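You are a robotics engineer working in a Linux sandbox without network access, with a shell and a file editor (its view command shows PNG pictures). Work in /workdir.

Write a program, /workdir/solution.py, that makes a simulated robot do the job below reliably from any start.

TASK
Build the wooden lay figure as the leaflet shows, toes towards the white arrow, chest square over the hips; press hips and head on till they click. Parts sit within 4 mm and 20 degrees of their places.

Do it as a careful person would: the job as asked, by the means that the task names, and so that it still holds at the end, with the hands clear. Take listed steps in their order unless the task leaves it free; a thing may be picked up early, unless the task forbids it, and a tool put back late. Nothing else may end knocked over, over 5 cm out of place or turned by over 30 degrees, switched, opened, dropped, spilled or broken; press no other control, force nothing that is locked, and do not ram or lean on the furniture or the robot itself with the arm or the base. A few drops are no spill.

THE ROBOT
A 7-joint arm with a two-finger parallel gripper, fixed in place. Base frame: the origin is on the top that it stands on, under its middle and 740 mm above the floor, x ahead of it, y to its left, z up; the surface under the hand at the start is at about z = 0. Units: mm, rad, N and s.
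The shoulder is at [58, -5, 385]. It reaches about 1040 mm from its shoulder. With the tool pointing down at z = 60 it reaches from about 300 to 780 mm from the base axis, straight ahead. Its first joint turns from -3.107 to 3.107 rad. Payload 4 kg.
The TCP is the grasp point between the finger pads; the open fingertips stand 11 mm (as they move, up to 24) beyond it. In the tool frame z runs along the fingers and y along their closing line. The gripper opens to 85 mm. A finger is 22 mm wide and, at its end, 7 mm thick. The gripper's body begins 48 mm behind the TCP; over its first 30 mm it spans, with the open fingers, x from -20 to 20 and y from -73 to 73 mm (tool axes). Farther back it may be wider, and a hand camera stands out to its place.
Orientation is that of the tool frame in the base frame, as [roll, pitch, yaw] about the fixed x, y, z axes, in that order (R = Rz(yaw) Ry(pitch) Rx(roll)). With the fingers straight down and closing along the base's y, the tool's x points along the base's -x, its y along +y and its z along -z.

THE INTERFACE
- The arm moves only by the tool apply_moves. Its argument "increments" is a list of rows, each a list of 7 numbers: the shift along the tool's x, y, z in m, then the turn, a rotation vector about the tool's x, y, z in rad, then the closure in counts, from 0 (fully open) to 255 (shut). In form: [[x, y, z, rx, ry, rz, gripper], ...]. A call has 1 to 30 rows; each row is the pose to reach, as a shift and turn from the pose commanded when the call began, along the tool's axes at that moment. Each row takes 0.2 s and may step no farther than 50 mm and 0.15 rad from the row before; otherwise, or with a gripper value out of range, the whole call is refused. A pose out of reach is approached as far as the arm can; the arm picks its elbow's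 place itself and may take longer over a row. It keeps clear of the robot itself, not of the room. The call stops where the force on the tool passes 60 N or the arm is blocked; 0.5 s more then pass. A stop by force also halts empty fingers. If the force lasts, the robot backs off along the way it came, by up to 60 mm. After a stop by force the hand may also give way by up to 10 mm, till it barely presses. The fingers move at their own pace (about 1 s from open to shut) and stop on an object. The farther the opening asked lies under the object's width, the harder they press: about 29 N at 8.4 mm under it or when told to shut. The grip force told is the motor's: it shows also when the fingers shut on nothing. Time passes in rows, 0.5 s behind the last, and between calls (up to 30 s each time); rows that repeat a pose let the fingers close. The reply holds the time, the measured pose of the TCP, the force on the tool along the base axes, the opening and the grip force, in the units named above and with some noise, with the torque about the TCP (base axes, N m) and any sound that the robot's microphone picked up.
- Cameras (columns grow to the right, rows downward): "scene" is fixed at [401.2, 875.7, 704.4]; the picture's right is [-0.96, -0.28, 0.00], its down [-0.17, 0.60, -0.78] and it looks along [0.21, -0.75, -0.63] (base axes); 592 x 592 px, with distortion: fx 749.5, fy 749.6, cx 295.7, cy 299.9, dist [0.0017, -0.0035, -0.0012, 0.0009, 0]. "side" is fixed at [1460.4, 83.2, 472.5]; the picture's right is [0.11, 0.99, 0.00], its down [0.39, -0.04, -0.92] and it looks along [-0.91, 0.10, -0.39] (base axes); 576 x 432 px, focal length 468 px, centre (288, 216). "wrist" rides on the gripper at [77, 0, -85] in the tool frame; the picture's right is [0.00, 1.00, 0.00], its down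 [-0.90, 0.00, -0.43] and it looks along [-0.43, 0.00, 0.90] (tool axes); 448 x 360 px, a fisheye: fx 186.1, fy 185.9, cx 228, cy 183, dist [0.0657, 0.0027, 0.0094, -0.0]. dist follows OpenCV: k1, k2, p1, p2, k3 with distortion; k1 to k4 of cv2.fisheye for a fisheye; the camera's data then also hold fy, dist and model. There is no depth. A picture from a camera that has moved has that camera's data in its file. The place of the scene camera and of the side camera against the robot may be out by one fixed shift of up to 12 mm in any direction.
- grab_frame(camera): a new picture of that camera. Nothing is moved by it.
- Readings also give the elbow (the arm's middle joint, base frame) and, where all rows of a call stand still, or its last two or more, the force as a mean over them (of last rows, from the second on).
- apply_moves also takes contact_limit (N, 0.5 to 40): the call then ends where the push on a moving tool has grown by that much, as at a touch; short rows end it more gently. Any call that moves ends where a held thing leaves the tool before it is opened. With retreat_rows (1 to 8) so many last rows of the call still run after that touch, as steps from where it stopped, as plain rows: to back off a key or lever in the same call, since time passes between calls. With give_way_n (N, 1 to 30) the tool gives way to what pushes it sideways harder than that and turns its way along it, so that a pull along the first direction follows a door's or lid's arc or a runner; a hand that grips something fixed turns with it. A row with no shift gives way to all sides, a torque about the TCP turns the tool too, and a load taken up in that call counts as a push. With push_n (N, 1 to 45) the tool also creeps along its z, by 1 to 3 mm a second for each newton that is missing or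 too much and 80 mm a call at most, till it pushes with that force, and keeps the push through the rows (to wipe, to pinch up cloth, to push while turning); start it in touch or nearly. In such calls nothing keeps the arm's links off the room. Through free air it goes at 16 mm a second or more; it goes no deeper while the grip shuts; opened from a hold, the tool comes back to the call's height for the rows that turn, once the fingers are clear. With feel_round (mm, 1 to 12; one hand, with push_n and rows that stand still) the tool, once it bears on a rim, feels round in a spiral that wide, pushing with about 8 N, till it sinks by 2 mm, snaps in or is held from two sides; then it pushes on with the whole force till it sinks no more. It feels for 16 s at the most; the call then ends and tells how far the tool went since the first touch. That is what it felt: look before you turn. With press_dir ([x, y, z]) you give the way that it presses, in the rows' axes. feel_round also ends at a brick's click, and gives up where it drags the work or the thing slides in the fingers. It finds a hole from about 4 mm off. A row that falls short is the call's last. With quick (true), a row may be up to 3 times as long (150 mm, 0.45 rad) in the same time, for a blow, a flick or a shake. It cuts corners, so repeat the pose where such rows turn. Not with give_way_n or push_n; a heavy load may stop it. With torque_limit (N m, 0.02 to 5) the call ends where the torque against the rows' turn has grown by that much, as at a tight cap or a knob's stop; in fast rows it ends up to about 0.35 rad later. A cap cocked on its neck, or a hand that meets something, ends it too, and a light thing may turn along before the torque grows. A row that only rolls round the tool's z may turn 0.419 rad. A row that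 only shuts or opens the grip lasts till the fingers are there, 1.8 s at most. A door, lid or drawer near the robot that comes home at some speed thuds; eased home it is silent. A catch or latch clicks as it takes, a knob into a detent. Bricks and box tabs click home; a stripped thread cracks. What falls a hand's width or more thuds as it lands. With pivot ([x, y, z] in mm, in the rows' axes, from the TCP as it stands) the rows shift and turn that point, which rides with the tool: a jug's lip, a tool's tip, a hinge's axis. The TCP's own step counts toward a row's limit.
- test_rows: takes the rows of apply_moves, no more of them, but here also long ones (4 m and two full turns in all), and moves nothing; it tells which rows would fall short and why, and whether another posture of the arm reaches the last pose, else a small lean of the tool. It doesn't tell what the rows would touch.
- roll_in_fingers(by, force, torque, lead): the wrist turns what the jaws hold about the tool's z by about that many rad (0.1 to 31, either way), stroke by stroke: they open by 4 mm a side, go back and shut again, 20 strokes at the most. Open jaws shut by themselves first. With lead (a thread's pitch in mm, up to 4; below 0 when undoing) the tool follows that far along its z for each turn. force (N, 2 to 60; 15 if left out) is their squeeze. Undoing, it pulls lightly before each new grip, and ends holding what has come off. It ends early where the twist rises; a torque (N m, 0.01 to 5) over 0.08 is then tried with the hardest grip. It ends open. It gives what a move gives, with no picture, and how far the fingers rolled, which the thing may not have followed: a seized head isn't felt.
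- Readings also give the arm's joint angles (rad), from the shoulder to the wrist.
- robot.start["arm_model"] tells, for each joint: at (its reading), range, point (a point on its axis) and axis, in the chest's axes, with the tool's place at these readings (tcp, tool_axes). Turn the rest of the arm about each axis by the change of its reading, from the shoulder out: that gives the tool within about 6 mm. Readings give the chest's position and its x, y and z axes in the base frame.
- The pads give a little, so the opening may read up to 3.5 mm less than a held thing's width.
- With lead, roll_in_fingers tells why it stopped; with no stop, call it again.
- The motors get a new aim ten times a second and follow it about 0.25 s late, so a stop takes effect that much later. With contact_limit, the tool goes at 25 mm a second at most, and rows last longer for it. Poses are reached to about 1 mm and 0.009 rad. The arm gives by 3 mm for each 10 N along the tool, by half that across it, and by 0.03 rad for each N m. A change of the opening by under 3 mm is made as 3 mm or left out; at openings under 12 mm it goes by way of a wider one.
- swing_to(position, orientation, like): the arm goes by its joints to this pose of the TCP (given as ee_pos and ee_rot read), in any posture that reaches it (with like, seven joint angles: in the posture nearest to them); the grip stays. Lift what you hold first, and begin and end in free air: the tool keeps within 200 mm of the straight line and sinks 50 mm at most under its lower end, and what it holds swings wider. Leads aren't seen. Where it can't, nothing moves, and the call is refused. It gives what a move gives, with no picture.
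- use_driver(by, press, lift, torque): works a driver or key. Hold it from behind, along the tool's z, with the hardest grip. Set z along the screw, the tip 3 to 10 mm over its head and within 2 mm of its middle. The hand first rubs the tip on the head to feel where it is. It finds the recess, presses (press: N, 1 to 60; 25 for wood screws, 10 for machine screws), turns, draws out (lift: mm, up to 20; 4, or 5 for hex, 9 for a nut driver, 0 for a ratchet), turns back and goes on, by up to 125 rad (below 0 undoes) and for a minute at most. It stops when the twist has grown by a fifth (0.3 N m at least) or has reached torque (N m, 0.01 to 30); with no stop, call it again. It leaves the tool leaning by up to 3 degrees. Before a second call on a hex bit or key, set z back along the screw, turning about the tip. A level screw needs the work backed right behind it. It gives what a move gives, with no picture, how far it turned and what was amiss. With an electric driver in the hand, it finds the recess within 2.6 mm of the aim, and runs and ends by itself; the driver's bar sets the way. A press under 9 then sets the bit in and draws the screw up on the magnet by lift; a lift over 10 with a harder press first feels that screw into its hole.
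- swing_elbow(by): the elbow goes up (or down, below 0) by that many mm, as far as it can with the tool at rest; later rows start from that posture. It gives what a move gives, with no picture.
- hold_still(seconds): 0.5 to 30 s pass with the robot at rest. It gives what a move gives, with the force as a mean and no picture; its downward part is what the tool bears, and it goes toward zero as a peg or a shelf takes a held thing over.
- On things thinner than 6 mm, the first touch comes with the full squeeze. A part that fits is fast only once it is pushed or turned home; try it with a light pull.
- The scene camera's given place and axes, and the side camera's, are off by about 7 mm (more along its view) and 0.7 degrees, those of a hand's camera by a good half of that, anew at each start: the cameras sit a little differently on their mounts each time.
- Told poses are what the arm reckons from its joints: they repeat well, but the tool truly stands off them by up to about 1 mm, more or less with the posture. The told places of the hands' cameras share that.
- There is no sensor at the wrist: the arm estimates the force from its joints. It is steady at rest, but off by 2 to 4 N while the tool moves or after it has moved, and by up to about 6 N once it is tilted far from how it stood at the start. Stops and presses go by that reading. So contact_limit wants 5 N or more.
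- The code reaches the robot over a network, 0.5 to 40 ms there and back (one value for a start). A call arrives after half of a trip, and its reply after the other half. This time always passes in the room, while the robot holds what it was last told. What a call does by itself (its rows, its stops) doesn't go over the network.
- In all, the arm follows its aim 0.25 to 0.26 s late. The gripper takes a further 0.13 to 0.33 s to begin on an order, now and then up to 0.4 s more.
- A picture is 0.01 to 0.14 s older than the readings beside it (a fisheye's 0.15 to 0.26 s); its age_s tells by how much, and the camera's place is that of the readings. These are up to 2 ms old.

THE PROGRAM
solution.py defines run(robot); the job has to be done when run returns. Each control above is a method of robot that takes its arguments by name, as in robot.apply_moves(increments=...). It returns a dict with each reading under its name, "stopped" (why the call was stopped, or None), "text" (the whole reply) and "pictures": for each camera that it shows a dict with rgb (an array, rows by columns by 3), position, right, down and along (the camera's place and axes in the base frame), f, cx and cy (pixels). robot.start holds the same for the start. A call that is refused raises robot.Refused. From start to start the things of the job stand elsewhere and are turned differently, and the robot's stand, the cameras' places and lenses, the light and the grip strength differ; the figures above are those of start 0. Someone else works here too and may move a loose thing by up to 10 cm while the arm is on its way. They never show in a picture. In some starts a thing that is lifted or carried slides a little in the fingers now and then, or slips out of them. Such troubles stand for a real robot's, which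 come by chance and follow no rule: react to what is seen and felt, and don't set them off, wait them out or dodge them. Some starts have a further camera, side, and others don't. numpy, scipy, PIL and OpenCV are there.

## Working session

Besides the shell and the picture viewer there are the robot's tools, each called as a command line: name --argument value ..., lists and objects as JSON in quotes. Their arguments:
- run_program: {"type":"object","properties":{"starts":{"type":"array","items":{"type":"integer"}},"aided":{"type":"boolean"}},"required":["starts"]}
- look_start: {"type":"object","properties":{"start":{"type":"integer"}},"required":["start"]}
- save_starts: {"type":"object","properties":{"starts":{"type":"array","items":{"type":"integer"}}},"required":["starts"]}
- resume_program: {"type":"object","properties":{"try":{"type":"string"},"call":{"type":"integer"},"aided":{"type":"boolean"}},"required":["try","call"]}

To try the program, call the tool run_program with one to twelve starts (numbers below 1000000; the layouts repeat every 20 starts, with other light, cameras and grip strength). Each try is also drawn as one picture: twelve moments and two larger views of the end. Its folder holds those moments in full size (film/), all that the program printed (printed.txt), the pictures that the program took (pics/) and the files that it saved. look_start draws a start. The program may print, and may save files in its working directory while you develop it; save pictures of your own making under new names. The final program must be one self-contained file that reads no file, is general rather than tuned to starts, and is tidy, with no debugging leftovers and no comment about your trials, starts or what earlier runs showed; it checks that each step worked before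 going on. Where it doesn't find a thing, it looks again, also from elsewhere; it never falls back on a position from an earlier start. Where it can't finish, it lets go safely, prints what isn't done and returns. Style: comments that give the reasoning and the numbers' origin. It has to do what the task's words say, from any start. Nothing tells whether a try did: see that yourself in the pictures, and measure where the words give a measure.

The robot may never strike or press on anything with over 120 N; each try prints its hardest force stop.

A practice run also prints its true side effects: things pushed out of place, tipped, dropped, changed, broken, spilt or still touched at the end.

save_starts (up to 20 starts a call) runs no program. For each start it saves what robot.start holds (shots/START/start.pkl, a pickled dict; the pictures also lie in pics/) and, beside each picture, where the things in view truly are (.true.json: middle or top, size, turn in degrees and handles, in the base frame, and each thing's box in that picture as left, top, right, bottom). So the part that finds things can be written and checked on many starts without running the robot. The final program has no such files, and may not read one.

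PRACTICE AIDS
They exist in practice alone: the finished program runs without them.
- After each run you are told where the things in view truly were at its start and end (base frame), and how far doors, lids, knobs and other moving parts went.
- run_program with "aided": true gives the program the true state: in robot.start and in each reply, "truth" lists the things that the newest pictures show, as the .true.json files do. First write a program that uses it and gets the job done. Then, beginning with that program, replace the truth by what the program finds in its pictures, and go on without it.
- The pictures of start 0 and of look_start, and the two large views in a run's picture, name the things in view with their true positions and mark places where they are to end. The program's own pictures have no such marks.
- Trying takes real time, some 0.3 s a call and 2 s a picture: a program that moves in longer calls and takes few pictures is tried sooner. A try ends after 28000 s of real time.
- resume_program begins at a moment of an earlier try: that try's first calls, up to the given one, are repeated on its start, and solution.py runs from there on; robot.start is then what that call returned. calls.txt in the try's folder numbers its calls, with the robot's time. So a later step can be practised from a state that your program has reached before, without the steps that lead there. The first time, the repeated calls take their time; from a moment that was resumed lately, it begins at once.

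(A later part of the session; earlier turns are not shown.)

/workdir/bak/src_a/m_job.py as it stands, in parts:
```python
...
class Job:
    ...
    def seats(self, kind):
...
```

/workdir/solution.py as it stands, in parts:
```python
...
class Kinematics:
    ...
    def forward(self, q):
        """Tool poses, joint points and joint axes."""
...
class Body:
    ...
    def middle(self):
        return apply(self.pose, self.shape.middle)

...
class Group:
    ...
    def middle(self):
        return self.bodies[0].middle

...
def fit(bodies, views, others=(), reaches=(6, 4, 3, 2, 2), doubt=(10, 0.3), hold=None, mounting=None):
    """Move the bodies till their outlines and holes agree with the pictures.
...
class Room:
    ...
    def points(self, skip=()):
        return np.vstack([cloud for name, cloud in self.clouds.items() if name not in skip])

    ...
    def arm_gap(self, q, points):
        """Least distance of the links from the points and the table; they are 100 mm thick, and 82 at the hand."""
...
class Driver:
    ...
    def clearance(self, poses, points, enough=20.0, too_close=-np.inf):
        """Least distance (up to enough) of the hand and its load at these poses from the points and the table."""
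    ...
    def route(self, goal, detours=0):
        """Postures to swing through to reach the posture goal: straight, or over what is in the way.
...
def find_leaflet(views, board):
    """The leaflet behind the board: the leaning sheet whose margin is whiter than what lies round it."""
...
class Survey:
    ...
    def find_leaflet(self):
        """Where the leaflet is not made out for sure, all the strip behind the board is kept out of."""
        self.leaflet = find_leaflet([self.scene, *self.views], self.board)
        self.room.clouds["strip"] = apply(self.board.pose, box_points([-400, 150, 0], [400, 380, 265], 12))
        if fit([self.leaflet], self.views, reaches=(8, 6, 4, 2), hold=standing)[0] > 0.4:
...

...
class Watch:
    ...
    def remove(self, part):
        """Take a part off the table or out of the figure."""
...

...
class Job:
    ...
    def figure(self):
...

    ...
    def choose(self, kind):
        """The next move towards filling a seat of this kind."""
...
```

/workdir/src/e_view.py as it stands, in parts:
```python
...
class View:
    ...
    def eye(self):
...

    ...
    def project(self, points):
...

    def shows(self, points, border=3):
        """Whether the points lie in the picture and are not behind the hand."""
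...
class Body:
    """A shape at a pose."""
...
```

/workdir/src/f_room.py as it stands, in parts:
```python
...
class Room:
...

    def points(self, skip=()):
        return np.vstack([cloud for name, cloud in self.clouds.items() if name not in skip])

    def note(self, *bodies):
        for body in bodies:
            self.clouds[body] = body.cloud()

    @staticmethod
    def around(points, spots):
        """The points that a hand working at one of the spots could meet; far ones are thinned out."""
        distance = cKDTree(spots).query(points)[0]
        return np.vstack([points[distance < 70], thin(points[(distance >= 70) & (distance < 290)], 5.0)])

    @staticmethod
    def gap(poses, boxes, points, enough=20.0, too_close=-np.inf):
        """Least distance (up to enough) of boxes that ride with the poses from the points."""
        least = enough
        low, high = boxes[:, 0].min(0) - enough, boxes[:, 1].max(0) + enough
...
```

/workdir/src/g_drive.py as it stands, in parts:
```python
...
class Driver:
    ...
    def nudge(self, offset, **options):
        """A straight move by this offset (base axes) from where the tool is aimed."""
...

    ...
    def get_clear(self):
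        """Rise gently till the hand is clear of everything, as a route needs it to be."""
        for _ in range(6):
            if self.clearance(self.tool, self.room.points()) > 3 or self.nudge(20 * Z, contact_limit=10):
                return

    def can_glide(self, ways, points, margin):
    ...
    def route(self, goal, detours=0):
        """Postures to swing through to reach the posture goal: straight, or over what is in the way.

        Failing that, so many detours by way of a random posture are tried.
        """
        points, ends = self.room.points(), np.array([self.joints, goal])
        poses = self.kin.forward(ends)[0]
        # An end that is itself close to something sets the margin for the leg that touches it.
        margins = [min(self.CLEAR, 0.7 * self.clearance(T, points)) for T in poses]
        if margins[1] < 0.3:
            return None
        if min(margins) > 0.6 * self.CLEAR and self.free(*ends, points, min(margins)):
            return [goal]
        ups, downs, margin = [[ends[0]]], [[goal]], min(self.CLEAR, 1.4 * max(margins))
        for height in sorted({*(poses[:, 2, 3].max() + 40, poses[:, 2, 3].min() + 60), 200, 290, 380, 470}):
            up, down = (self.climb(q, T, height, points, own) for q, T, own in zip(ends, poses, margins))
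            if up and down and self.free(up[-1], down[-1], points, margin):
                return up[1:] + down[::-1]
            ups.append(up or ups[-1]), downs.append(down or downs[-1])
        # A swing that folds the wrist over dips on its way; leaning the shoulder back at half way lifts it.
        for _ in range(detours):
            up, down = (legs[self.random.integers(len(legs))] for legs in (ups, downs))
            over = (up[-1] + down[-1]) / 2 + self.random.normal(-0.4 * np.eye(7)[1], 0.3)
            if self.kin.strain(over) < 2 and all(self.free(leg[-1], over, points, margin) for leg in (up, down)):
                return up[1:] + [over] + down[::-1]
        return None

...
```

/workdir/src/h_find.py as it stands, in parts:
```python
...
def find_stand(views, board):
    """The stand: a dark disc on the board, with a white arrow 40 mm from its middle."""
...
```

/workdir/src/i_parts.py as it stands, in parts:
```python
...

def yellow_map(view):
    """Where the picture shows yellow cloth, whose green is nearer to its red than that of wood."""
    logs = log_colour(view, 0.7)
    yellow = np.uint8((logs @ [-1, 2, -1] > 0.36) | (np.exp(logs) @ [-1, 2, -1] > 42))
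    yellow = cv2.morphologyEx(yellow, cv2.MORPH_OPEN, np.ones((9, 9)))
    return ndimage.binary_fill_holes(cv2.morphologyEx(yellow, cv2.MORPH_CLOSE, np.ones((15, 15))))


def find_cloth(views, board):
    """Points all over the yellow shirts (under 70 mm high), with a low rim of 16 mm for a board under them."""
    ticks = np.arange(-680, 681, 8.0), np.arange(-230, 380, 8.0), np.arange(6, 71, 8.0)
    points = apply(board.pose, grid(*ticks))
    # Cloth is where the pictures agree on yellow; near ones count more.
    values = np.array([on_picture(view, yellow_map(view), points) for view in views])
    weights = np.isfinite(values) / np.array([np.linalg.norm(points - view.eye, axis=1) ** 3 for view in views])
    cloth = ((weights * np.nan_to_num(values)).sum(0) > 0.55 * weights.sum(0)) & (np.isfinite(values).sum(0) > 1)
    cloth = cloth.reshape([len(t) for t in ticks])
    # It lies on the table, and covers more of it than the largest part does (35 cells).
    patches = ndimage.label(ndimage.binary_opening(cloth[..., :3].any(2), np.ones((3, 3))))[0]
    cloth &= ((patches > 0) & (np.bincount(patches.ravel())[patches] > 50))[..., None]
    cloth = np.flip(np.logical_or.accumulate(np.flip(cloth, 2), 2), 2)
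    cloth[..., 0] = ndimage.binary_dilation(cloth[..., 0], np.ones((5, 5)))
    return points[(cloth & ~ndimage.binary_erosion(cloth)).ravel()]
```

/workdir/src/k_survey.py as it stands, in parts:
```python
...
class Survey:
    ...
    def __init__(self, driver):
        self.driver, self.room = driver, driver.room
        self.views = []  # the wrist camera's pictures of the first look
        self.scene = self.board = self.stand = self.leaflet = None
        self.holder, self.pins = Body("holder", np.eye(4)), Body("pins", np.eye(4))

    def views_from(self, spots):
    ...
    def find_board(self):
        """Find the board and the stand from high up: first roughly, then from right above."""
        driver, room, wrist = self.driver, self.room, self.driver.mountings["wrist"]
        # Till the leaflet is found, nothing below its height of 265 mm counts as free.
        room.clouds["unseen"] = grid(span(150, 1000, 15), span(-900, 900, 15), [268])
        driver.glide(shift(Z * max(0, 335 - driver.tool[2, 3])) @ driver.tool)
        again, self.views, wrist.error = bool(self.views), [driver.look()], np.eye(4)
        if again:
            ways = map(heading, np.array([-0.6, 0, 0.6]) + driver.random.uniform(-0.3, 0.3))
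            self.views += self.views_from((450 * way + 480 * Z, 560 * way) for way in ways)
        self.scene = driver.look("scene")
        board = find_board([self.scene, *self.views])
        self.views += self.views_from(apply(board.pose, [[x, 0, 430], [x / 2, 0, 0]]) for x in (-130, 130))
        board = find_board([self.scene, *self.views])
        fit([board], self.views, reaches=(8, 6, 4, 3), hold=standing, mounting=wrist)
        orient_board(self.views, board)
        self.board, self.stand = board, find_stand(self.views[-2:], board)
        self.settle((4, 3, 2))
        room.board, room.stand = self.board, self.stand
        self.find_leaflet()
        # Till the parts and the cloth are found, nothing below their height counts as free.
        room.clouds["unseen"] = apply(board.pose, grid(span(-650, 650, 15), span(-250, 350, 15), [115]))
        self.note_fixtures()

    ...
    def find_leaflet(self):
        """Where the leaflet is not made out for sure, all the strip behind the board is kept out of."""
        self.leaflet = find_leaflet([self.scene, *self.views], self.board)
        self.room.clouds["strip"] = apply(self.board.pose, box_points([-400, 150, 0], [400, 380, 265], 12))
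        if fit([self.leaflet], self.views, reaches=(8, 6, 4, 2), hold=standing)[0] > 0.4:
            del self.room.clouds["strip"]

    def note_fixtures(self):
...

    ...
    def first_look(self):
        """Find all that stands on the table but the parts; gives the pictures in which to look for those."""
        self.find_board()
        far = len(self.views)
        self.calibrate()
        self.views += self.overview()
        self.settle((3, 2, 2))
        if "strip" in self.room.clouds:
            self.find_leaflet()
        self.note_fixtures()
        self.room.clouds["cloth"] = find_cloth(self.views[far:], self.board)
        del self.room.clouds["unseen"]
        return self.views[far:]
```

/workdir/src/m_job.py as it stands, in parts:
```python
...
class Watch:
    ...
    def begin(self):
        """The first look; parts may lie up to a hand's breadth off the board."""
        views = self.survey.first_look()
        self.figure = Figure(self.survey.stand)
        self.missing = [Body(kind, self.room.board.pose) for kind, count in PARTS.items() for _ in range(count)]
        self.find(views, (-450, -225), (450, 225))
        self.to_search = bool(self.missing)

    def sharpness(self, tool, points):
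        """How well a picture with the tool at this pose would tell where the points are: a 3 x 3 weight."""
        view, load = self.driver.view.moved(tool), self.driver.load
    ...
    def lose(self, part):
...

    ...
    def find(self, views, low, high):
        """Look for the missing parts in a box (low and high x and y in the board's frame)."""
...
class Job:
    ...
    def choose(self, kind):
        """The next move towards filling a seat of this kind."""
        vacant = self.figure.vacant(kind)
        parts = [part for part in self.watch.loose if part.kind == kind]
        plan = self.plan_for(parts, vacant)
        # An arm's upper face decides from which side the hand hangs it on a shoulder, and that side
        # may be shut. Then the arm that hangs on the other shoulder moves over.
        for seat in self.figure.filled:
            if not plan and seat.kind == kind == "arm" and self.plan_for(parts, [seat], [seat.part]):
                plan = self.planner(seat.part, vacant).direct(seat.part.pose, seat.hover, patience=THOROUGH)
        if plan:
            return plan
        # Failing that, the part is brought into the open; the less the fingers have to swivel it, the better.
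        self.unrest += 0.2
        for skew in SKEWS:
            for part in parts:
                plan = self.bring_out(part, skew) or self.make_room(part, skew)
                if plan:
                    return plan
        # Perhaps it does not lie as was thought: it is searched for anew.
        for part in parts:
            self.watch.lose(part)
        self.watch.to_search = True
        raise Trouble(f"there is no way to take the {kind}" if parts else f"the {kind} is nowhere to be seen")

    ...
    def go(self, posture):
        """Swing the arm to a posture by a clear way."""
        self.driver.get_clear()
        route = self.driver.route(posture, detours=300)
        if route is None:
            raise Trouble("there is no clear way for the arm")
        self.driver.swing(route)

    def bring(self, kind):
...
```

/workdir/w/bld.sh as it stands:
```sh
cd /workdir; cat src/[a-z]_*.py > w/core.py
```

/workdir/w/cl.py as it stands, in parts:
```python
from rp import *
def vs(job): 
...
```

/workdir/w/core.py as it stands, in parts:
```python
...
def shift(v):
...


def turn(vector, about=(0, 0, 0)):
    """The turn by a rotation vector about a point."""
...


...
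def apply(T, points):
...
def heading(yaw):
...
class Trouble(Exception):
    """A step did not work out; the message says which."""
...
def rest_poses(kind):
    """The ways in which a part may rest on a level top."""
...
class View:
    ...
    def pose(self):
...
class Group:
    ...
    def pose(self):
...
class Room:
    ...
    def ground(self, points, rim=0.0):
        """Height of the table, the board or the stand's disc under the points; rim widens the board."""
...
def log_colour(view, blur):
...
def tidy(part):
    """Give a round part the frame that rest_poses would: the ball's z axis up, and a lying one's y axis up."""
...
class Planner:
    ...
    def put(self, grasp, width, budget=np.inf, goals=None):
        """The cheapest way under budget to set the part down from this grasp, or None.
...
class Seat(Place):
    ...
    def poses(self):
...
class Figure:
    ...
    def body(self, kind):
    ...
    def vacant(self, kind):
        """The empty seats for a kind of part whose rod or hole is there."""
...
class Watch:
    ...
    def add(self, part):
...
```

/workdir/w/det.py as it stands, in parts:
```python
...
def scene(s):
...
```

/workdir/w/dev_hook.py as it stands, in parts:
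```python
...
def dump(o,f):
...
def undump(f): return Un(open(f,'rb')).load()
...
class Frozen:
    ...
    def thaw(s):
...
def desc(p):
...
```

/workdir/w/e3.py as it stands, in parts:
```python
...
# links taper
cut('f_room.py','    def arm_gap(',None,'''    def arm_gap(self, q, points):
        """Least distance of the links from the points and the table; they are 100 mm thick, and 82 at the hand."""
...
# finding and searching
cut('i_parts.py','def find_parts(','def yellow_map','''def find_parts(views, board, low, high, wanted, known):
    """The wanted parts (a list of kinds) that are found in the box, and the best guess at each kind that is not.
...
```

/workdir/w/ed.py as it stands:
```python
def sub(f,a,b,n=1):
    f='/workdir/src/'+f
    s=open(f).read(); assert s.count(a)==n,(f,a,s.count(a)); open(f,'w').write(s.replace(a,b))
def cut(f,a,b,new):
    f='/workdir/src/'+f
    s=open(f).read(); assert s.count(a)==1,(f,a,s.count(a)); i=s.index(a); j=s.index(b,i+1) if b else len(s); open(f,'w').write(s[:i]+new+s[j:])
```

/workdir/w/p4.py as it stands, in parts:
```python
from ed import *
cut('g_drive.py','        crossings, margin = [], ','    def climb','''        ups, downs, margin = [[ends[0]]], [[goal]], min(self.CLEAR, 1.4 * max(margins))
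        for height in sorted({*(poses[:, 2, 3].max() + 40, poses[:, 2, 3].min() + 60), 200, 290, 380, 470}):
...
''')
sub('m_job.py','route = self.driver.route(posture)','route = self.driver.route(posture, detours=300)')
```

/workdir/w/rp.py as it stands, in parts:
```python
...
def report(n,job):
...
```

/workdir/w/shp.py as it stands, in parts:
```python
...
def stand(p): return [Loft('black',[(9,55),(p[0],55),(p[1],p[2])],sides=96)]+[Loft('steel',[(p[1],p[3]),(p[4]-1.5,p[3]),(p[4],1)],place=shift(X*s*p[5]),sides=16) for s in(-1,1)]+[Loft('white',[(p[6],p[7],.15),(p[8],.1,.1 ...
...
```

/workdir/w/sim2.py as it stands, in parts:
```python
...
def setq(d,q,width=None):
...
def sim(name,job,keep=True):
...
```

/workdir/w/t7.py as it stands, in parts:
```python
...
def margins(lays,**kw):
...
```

```bash
cd /workdir; cp bak/solution_031.py solution.py; cd w; export OMP_NUM_THREADS=1 OPENBLAS_NUM_THREADS=1; cat > r144.py <<'E'
from rp import *
job=undump('sv/144.pkl'); w=job.watch; d=job.driver
for seat in job.figure.seats[:5]:
    p=[p for p in w.loose if p.kind==seat.kind][0]; w.remove(p); w.seat(p,seat)
q=np.array([-1.133, 1.279, -0.958, 2.248, 0.782, -0.267, 0.805])
d.reading=dict(d.reading,**{'joint angles':q,'gripper_width':38.1})
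pts=d.room.points(); T=d.kin.forward(q)[0][0]
print('hand',d.clearance(T,pts),'arm',{getattr(n,'kind',n):round(float(d.room.arm_gap(q,c)),1) for n,c in d.room.clouds.items()})
plan=job.choose('ball'); print(desc(plan), d.route(plan.pick.posture,300))
dump(job,'bench/j144.pkl')
E
python r144.py
cat > lf.py <<'E'
from cl import *
for n in (93,147,86,107,109,159):
    job=undump(f'sv/{n}.pkl'); sv=job.watch.survey; V=vs(job); sc=sv.scene.thaw() if isinstance(sv.scene,Frozen) else sv.scene
    for W in (V[:3],V):
        t=time.time(); b=find_leaflet([sc,*W],sv.board); s=[np.round(b.middle[:2])]
        for r in ((8,6,4,2),(4,3,2),(3,2,2)):
            m=fit([b],W,reaches=r,hold=standing)[0]; s+=['%.2f'%m,np.round(b.middle[:2])]
        print(n,len(W),*s,'%.1fs'%(time.time()-t))
E
python lf.py
```

```text
hand 18.959662629883912 arm {'robot': 120.0, 'holder': 211.8, 'pins': 211.8, 'stand': 211.8, 'leaflet': 9.7, 'rim': 211.8, 'cloth': 211.8, 'chest': 211.8, 'head': 211.8, 'arm': 211.8, 'ball': 211.8, 'shin': 211.8, 'thigh': 211.8, 'hips': 163.6}
c1.4(1.3 0.1) L24,29 d0 o39-27 None
93 3 [337. -66.] 0.63 [337. -57.] 0.62 [337. -57.] 0.63 [337. -57.] 0.5s
93 17 [ 393. -155.] 0.88 [ 394. -160.] 0.88 [ 394. -160.] 0.88 [ 394. -160.] 2.0s
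147 3 [171. 413.] 0.18 [168. 415.] 0.18 [168. 415.] 0.26 [168. 415.] 0.5s
147 17 [175. 412.] 0.24 [172. 415.] 0.74 [173. 414.] 0.75 [173. 414.] 2.0s
86 3 [196. 331.] 0.46 [192. 332.] 0.45 [192. 332.] 0.44 [192. 332.] 0.5s
86 17 [196. 333.] 0.59 [193. 331.] 0.54 [193. 331.] 0.53 [193. 331.] 2.1s
107 3 [173. 409.] 0.52 [169. 415.] 0.51 [169. 415.] 0.51 [169. 415.] 0.5s
107 17 [173. 412.] 0.59 [170. 415.] 0.68 [170. 415.] 0.63 [170. 415.] 2.3s
109 3 [180. 383.] 0.42 [175. 387.] 0.40 [175. 387.] 0.38 [175. 387.] 0.5s
109 17 [180. 382.] 0.51 [176. 387.] 0.48 [176. 387.] 0.48 [178. 386.] 2.1s
159 3 [ 386. -139.] 0.80 [ 380. -138.] 0.79 [ 380. -138.] 0.80 [ 380. -138.] 0.5s
159 17 [ 380. -139.] 0.89 [ 380. -140.] 0.88 [ 380. -140.] 0.87 [ 380. -140.] 2.2s
```

```bash
cd /workdir/w; export OMP_NUM_THREADS=1 OPENBLAS_NUM_THREADS=1; grep -n "def shows" -A14 ../src/e_view.py; cat > e.py <<'E'
from ed import *
sub('g_drive.py','''        """Rise gently till the hand is clear of everything, as a route needs it to be."""
        for _ in range(6):
            if self.clearance(self.tool, self.room.points()) > 3 or self.nudge(20 * Z, contact_limit=10):
                return
''','''        """Rise gently till hand and arm are clear of everything, as a route needs them to be."""
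        points = self.room.points()
        for _ in range(6):
            gap = min(self.clearance(self.tool, points), self.room.arm_gap(self.joints, points))
            if gap > 3 or self.nudge(20 * Z, contact_limit=10):
                return
''')
sub('g_drive.py','''        margins = [min(self.CLEAR, 0.7 * self.clearance(T, points)) for T in poses]
''','''        margins = [min(self.CLEAR, 0.7 * self.clearance(T, points)) for T in poses]
        margins[0] = min(margins[0], 0.7 * self.room.arm_gap(self.joints, points))  # the arm picks its elbow itself
''')
sub('m_job.py','''        if route is None:
            raise Trouble("there is no clear way for the arm")
''','''        if route is None:
            self.driver.nudge(20 * Z, contact_limit=8)  # so that the next try starts from elsewhere
            raise Trouble("there is no clear way for the arm")
''')
sub('i_parts.py','''def yellow_map(view):
    """Where the picture shows yellow cloth, whose green is nearer to its red than that of wood."""
    logs = log_colour(view, 0.7)
    yellow = np.uint8((logs @ [-1, 2, -1] > 0.36) | (np.exp(logs) @ [-1, 2, -1] > 42))
''','''def yellow_map(view, parts):
    """Where the picture shows yellow cloth, whose green is nearer to its red than that of wood."""
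    logs = log_colour(view, 0.7)
    yellow = np.uint8((logs @ [-1, 2, -1] > 0.36) | (np.exp(logs) @ [-1, 2, -1] > 42))
    # Wood that is bright enough to clip the red looks as yellow, so the known parts are blanked out.
    for points in (part.cloud() for part in parts):
        cols, rows = np.round(view.project(points[view.shows(points)])).astype(int).T
        yellow[rows, cols] = 0
''')
sub('i_parts.py','def find_cloth(views, board):','def find_cloth(views, board, parts):')
sub('i_parts.py','yellow_map(view), points)','yellow_map(view, parts), points)')
sub('k_survey.py','''        if fit([self.leaflet], self.views, reaches=(8, 6, 4, 2), hold=standing)[0] > 0.4:
''','''        if fit([self.leaflet], self.views, reaches=(8, 6, 4, 4, 3, 2, 2), hold=standing)[0] > 0.3:
''')
sub('k_survey.py','''        """Find all that stands on the table but the parts; gives the pictures in which to look for those."""
''','''        """Find the board and what stands on and behind it; gives the pictures in which to look for the parts."""
''')
sub('k_survey.py','''        if "strip" in self.room.clouds:
            self.find_leaflet()
        self.note_fixtures()
        self.room.clouds["cloth"] = find_cloth(self.views[far:], self.board)
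        del self.room.clouds["unseen"]
        return self.views[far:]
''','''        self.find_leaflet()
        self.note_fixtures()
        return self.views[far:]
''')
sub('m_job.py','''        self.find(views, (-450, -225), (450, 225))
        self.to_search = bool(self.missing)
''','''        self.find(views, (-450, -225), (450, 225))
        self.to_search = bool(self.missing)
        self.room.clouds["cloth"] = find_cloth(views, self.room.board, self.loose)
        del self.room.clouds["unseen"]
''')
sub('m_job.py','''        # Perhaps it does not lie as was thought: it is searched for anew.
        for part in parts:
            self.watch.lose(part)
''','''        # Perhaps it does not lie as was thought: it is searched for anew. The shirts are soft and only
        # roughly outlined, so each time they are given 12 mm less room round it.
        for part in parts:
            self.room.trim("cloth", part, 40 * self.unrest)
            self.watch.lose(part)
''')
sub('f_room.py','''    @staticmethod
    def around(points, spots):
''','''    def trim(self, name, body, margin):
        """Take from a cloud what lies within margin of the body, as seen from above."""
        cloud = self.clouds[name]
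        self.clouds[name] = cloud[cKDTree(body.cloud()[:, :2]).query(cloud[:, :2])[0] > margin]

    @staticmethod
    def around(points, spots):
''')
E
python e.py; sh bld.sh; python r144.py | tail -n 1 | cut -c1-200
```

```text
73:    def shows(self, points, border=3):
74-        """Whether the points lie in the picture and are not behind the hand."""
75-        uv = self.project(points)
76-        seen = ((uv > border) & (uv < np.array(self.rgb.shape[1::-1]) - 1 - border)).all(-1)
77-        if self.fisheye:
78-            seen &= np.linalg.norm(uv - self.centre, axis=-1) < 0.48 * self.rgb.shape[1] - border
79-        if self.width is not None:
80-            seen[seen] = ~behind_hand(apply(inv(self.tool), self.eye), apply(inv(self.tool), points[seen]), self.width)
81-        return seen
82-
83-    def open_field(self):
84-        """A mask of the pixels that show the room, not the lens's rim or the hand."""
85-        if self.field is None:
86-            self.field = np.ones(self.rgb.shape[:2], np.uint8)
87-            if self.fisheye:
c1.4(1.3 0.1) L24,29 d0 o39-27 [array([-1.17,  1.2 , -1.06,  2.26,  0.75, -0.2 ,  0.75]), array([-0.13,  1.03,  0.03,  0.87, -0.25,  0.85,  0.53]), array([-0.15,  1.22, -0.01,  0.93, -0.27,  0.61,  0.
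```

```bash
cd /workdir/w; export OMP_NUM_THREADS=1 OPENBLAS_NUM_THREADS=1; cat > all.py <<'E'
from cl import *
from sim2 import sim
ns=sorted((int(f[:-4]) for f in os.listdir('sv')),key=lambda n:(n%20 not in(19,7,5,8,10,4),n%20,n))
for n in ns[int(sys.argv[1])::2]:
    job=undump(f'sv/{n}.pkl'); w=job.watch; sv=w.survey; V=vs(job)
    if isinstance(sv.scene,Frozen): sv.scene=sv.scene.thaw()
    sv.room.clouds.pop(sv.leaflet); sv.find_leaflet(); sv.note_fixtures()
    job.room.clouds['cloth']=find_cloth(V[3:],sv.board,w.loose)
    report(n,job); sv.views=[]; sv.scene=None
    if not w.missing: sim(n,job)
E
grep -n "self.leaflet = find_leaflet" -B3 -A6 ../src/k_survey.py; grep -n "def note_fixtures" -A4 ../src/k_survey.py
```

```text
72-
73-    def find_leaflet(self):
74-        """Where the leaflet is not made out for sure, all the strip behind the board is kept out of."""
75:        self.leaflet = find_leaflet([self.scene, *self.views], self.board)
76-        self.room.clouds["strip"] = apply(self.board.pose, box_points([-400, 150, 0], [400, 380, 265], 12))
77-        if fit([self.leaflet], self.views, reaches=(8, 6, 4, 4, 3, 2, 2), hold=standing)[0] > 0.3:
78-            del self.room.clouds["strip"]
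79-
80-    def note_fixtures(self):
81-        self.holder.pose = self.pins.pose = self.board.pose
80:    def note_fixtures(self):
81-        self.holder.pose = self.pins.pose = self.board.pose
82-        self.room.note(self.holder, self.pins, self.stand, self.leaflet)
83-        rim = box_points([*-BOARD_HALF, BOARD_TOP], [*BOARD_HALF, BOARD_TOP], 3)
84-        self.room.clouds["rim"] = apply(self.board.pose, rim[np.isclose(np.abs(rim[:, :2]), BOARD_HALF).any(1)])
```

```bash
cd /workdir/w; export OMP_NUM_THREADS=1 OPENBLAS_NUM_THREADS=1; cat > e.py <<'E'
from ed import *
sub('k_survey.py','''        self.scene = self.board = self.stand = self.leaflet = None
        self.holder, self.pins = Body("holder", np.eye(4)), Body("pins", np.eye(4))
''','''        self.scene = self.board = None
        self.holder, self.pins = Body("holder", np.eye(4)), Body("pins", np.eye(4))
        self.stand, self.leaflet = Body("stand", np.eye(4)), Body("leaflet", np.eye(4))
''')
sub('k_survey.py','''        self.board, self.stand = board, find_stand(self.views[-2:], board)
''','''        self.board, self.stand.pose = board, find_stand(self.views[-2:], board).pose
''')
sub('k_survey.py','''        self.leaflet = find_leaflet([self.scene, *self.views], self.board)
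''','''        self.leaflet.pose = find_leaflet([self.scene, *self.views], self.board).pose
''')
E
python e.py; sh bld.sh; grep -n "class Body" -A22 ../src/e_view.py; grep -n "def find_stand" -A22 ../src/h_find.py | tail -n 8; sed -i 's/sv.room.clouds.pop(sv.leaflet); //' all.py; rm -f bench/g*.pkl; (python all.py 0 > /tmp/r0.txt 2>&1 &); (python all.py 1 > /tmp/r1.txt 2>&1 &); sleep 500; cat /tmp/r0.txt /tmp/r1.txt | sed 's/leaf //; s/cloth //; s/\[\] \[\]//; s/  */ /g'
```

```text
143:class Body:
144-    """A shape at a pose."""
145-
146-    def __init__(self, kind, pose):
147-        self.kind, self.shape, self.pose = kind, SHAPES[kind], pose
148-        self.seen = 0  # how many points of its outline the last fit's pictures showed
149-        self.match = 0.0  # the share of those that had an edge, where that is kept
150-
151-    @property
152-    def middle(self):
153-        return apply(self.pose, self.shape.middle)
154-
155-    def cloud(self):
156-        return apply(self.pose, self.shape.points)
157-
158-    def overlaps(self, other):
159-        """Whether a good part of this body lies in or on the other, as no two real things can."""
160-        if np.linalg.norm(self.middle - other.middle) > self.shape.radius + other.shape.radius:
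161-            return False
162-        points = apply(inv(other.pose) @ self.pose, self.shape.points[::5])
163-        return np.mean(other.shape.inside(points) | (other.shape.tree.query(points)[0] < 2)) > 0.3
164-
165-    def hides(self, eye, points, colours=""):
61-    stand = Body("stand", board.pose @ shift([xs[i + 27], ys[j + 27], 0]) @ turn(Z * yaws[k]))
62-    fit([stand], views, reaches=(8, 6, 4, 3), hold=standing)
63-    return stand
64-
65-
66-def orient_board(views, board):
67-    """Turn the board's frame so that the wooden holder stands where its shape has it."""
68-    def match(pose):
64 4 17 0.81 [ 396. -146.] 3729 [('shin', 13)] []
64 ok 56s 13 arm>B 6.0 L33,1 o41-33 | arm 6.7 L19,75 o33-28
104 4 17 0.89 [ 396. -145.] 3692 [('shin', 13)] []
104 ok 55s 13 arm>B 6.1 L33,1 o41-33 | arm 6.8 L20,75 o33-28
144 4 17 0.90 [ 396. -146.] 3096 [('shin', 13)] []
144 ok 54s 13 arm 7.0 L21,75 o33-28
85 5 17 0.89 [ 397. -190.] 3101 [('hips', 1), ('arm', 6)] []
85 ok 26s 12 
125 5 17 0.85 [ 396. -189.] 3214 [('hips', 1), ('arm', 6)] []
125 ok 25s 12 
107 7 17 0.63 [170. 415.] 3321 
107 ok 58s 14 arm>B 6.7 L23,23 o20-12
147 7 17 0.75 [173. 414.] 3366 
147 ok 61s 14 arm>B 6.9 L24,23 o17-12
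108 8 17 0.93 [184. 348.] 3203 [('hips', 1)] []
108 ok 50s 13 arm>B 6.8 L16,16 o24-12
70 10 17 0.81 [166. 371.] 2937 
70 ok 53s 14 arm>B 3.9 L28,30 o50-33skew7
130 10 17 0.87 [167. 371.] 2928 
84 4 17 0.87 [ 396. -145.] 3642 [('shin', 13)] ['shin']
124 4 17 0.93 [ 396. -145.] 3555 [('shin', 13)] []
124 ok 56s 13 arm>B 6.0 L33,1 o41-33 | arm 6.7 L19,75 o33-28
25 5 17 0.92 [ 396. -190.] 3038 [('hips', 1), ('arm', 6)] []
25 ok 24s 12 
105 5 17 0.82 [ 397. -190.] 3096 [('hips', 1), ('arm', 5)] []
105 ok 24s 12 
67 7 17 0.79 [173. 415.] 2952 
67 ok 71s 14 
127 7 17 0.83 [172. 415.] 3230 
127 ok 56s 14 arm>B 6.7 L23,23 o17-12
88 8 17 0.90 [182. 348.] 3253 [('hips', 1)] []
88 ok 51s 13 arm>B 6.4 L8,8 o24-12
128 8 17 0.92 [183. 349.] 3146 [('hips', 1)] []
128 ok 49s 13 arm>B 7.0 L7,1 o19-11
110 10 17 0.62 [166. 371.] 3335 
110 ok 58s 14 arm>B 4.8 L28,37 o45-33skew7
150 10 17 0.89 [166. 370.] 2924 
150 ok 54s 14 arm>B 4.6 L42,45 o55-33skew3
190 10 17 0.89 [166. 371.] 3069 
```

```bash
sleep 575; cat /tmp/r0.txt /tmp/r1.txt | grep -c " ok \| BAD "
```

```text
36
```

```bash
sleep 575; cat /tmp/r0.txt /tmp/r1.txt | grep -c " ok \| BAD "
```

```text
57
```

```bash
for i in $(seq 57); do pgrep -f all.py >/dev/null || break; sleep 10; done; cat /tmp/r0.txt /tmp/r1.txt > /tmp/r.txt; grep -c " ok " /tmp/r.txt; grep "BAD\|NOROUTE\|STRIP\|Error" /tmp/r.txt; grep leaf /tmp/r.txt | awk '{print $5}' | sort | head -5 | tr '\n' ' '; grep -E "^[0-9]+ (19|13) " /tmp/r.txt; grep -E "^(79|119|139|159) ok" /tmp/r.txt; pgrep -f all.py
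```

```text
77
0.53 0.53 0.62 0.63 0.75 79 19 17  leaf 0.78 [ 382. -139.] cloth 3185 [('hips', 0)] []
139 19 17  leaf 0.87 [ 381. -140.] cloth 3338 [('hips', 0)] []
93 13 17  leaf 0.88 [ 394. -160.] cloth 3347 [] []
133 13 17  leaf 0.86 [ 394. -159.] cloth 3590 [] []
119 19 17  leaf 0.92 [ 381. -140.] cloth 3051 [('hips', 0)] []
159 19 17  leaf 0.88 [ 380. -140.] cloth 2924 [('hips', 0)] []
33 13 17  leaf 0.84 [ 393. -160.] cloth 3447 [] []
113 13 17  leaf 0.83 [ 392. -160.] cloth 3430 [] []
79 ok 54s 12 
139 ok 66s 13 arm>B 6.7 L3,15 o45-33
119 ok 50s 12 
159 ok 67s 13 
14903
14905
```

```bash
cd /workdir/w; export OMP_NUM_THREADS=1 OPENBLAS_NUM_THREADS=1; grep -n "def rest_poses\|def safe_rests\|def grounded\|def tidy" -A3 ../src/*.py | cut -d- -f3- | head -30; cat > st.py <<'E'
# random shifts and drops: does the planner get the part seated?
from cl import *
from sim2 import setq
rng=np.random.default_rng(int(sys.argv[1])); os.makedirs('st',exist_ok=True)
files={}
for f in sorted(os.listdir('sv')): files[int(f[:-4])%20]=f
t00=time.time(); k=0
while time.time()-t00<float(sys.argv[2]):
    k+=1; lay=rng.choice(list(files)); job=undump('sv/'+files[lay]); w=job.watch; d=job.driver; w.survey.views=[]; w.survey.scene=None
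    job.room.clouds.pop('strip',None)
    if w.missing: continue
    i=rng.choice([0,1,2,3,4,4,5,6,7,8,8,9]); seats=job.figure.seats; kind=seats[i].kind
    for s in seats[:i]:
        c=[p for p in w.loose if p.kind==s.kind]; p=c[rng.integers(len(c))]; w.remove(p)
        v=job.figure.vacant(s.kind); w.seat(p,v[rng.integers(len(v))])
    c=[p for p in w.loose if p.kind==kind]; p=c[rng.integers(len(c))]; w.remove(p); tree=cKDTree(job.room.points(['rim']))
    mode=rng.choice(['shift','drop']); was=p.pose; mid=p.middle
    for _ in range(200):
        if mode=='shift': spot=mid+rng.uniform(30,100)*heading(rng.uniform(0,7)); R=was
        else:
            spot=mid+(job.figure.stand.middle-mid)*rng.random()+np.append(rng.normal(0,45,2),0); rs=rest_poses(kind); R=rs[rng.integers(len(rs))] if kind!='arm' or 1 else rs[0]
        p.pose=turn(Z*rng.uniform(0,7))@R; p.pose=shift((spot-p.middle)*[1,1,0])@p.pose
        cl=p.cloud(); p.pose=shift(Z*-(cl[:,2]-job.room.ground(cl)).min())@p.pose; cl=p.cloud()
        g=job.room.ground(cl); loc=apply(inv(job.room.board.pose),p.middle)
        if tree.query(cl)[0].min()>3 and g.max()-g.min()<5 and g.max()<8 and loc[1]>-190 and np.linalg.norm(p.middle[:2])<900 and cKDTree(job.room.clouds['cloth'][:,:2]).query(cl[:,:2])[0].min()>4 and loc[1]<170: break
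    else: continue
    w.add(tidy(p)); dump(job,f'st/t{sys.argv[1]}.pkl'); out=[]; t0=time.time(); ok=False; at=np.round(p.middle); up=p.pose[2,2]
    want=len(job.figure.filled)+len(c)
    for step in range(8):
        try: pl=job.choose(kind)
        except Trouble as e: out.append('FAIL'); break
        setq(d,d.joints,pl.pick.opening)
        if d.route(pl.pick.posture,300) is None: out.append('NOROUTE')
        w.remove(pl.part); to=isinstance(pl.put.place,Seat)
        if to: w.seat(pl.part,pl.put.place); job.unrest=0
        else: pl.part.pose=pl.put.place.poses[pl.put.index]; w.add(tidy(pl.part))
        out.append('%s%s %.1f'%(pl.part.kind,'' if to else '>B',pl.cost))
        if len(job.figure.filled)==want: ok=True; break
    if not ok or 'NOROUTE' in out: os.rename(f'st/t{sys.argv[1]}.pkl',f'st/f{sys.argv[1]}_{k}.pkl')
    print('ok ' if ok else 'BAD',f'{sys.argv[1]}_{k}',lay,mode,kind,at,'r%d up%.1f %.0fs'%(np.linalg.norm(at[:2]),up,time.time()-t0),' | '.join(out),flush=True)
E
while pgrep -f all.py >/dev/null; do sleep 5; done; cat /tmp/r0.txt /tmp/r1.txt | grep -c " ok "; cat /tmp/r0.txt /tmp/r1.txt | grep "BAD\|NOROUTE"; (python st.py 1 1500 > /tmp/s0.txt 2>&1 &); (python st.py 2 1500 > /tmp/s1.txt 2>&1 &); sleep 400; cat /tmp/s0.txt /tmp/s1.txt | grep -c "^ok"; cat /tmp/s0.txt /tmp/s1.txt | grep -v "^ok"
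```

```text
../src/d_shape.py:206:def grounded(kind, pose):
    """The pose shifted so that the part touches a level top at z = 0, its middle over the origin."""
    shape = SHAPES[kind]
    return shift(-np.append(apply(pose, shape.middle)[:2], apply(pose, shape.hull)[:, 2].min())) @ pose

../src/d_shape.py:212:def rest_poses(kind):
    """The ways in which a part may rest on a level top."""
    return [grounded(kind, axes(Y if down[1] == 0 else X, -np.array(down, float)).T) for down in RESTS[kind]]


../src/d_shape.py:217:def safe_rests(kind):
    """The ways to set a part down: the ball would roll off its side, and nothing is better off upside down."""
    return [rest for rest in rest_poses(kind) if rest[2, 2] > (0.9 if kind == "ball" else -0.9)]


../src/i_parts.py:119:def tidy(part):
    """Give a round part the frame that rest_poses would: the ball's z axis up, and a lying one's y axis up."""
    if part.kind == "ball" and part.pose[2, 2] < 0:
        part.pose = part.pose @ TWINS["ball"][1]
81
83
BAD 1_19 10 drop arm [492. 723.   7.] r874 up0.0 35s arm>B 5.0 | arm 3.3 | FAIL
```

```bash
sleep 570; echo
```

```text
(no output)
```

```bash
sleep 550; cat /tmp/s0.txt /tmp/s1.txt | grep -c "^ok"; cat /tmp/s0.txt /tmp/s1.txt | grep -v "^ok"; grep -h NOROUTE /tmp/s0.txt /tmp/s1.txt
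```

```text
437
BAD 1_19 10 drop arm [492. 723.   7.] r874 up0.0 35s arm>B 5.0 | arm 3.3 | FAIL
BAD 1_317 16 drop arm [399. 725.   7.] r827 up0.0 19s arm 3.9 | FAIL
```

```bash
cd /workdir; export OMP_NUM_THREADS=1 OPENBLAS_NUM_THREADS=1; pkill -f st.py; python w/fin.py; cp solution.py bak/solution_034.py; rm -rf bak/src_034; cp -r src bak/src_034; diff bak/solution_031.py solution.py | grep -c '^[<>]'; grep -c "Rec\b\|dump(" solution.py
```

```text
2655 lines; long: 0
45
0
```

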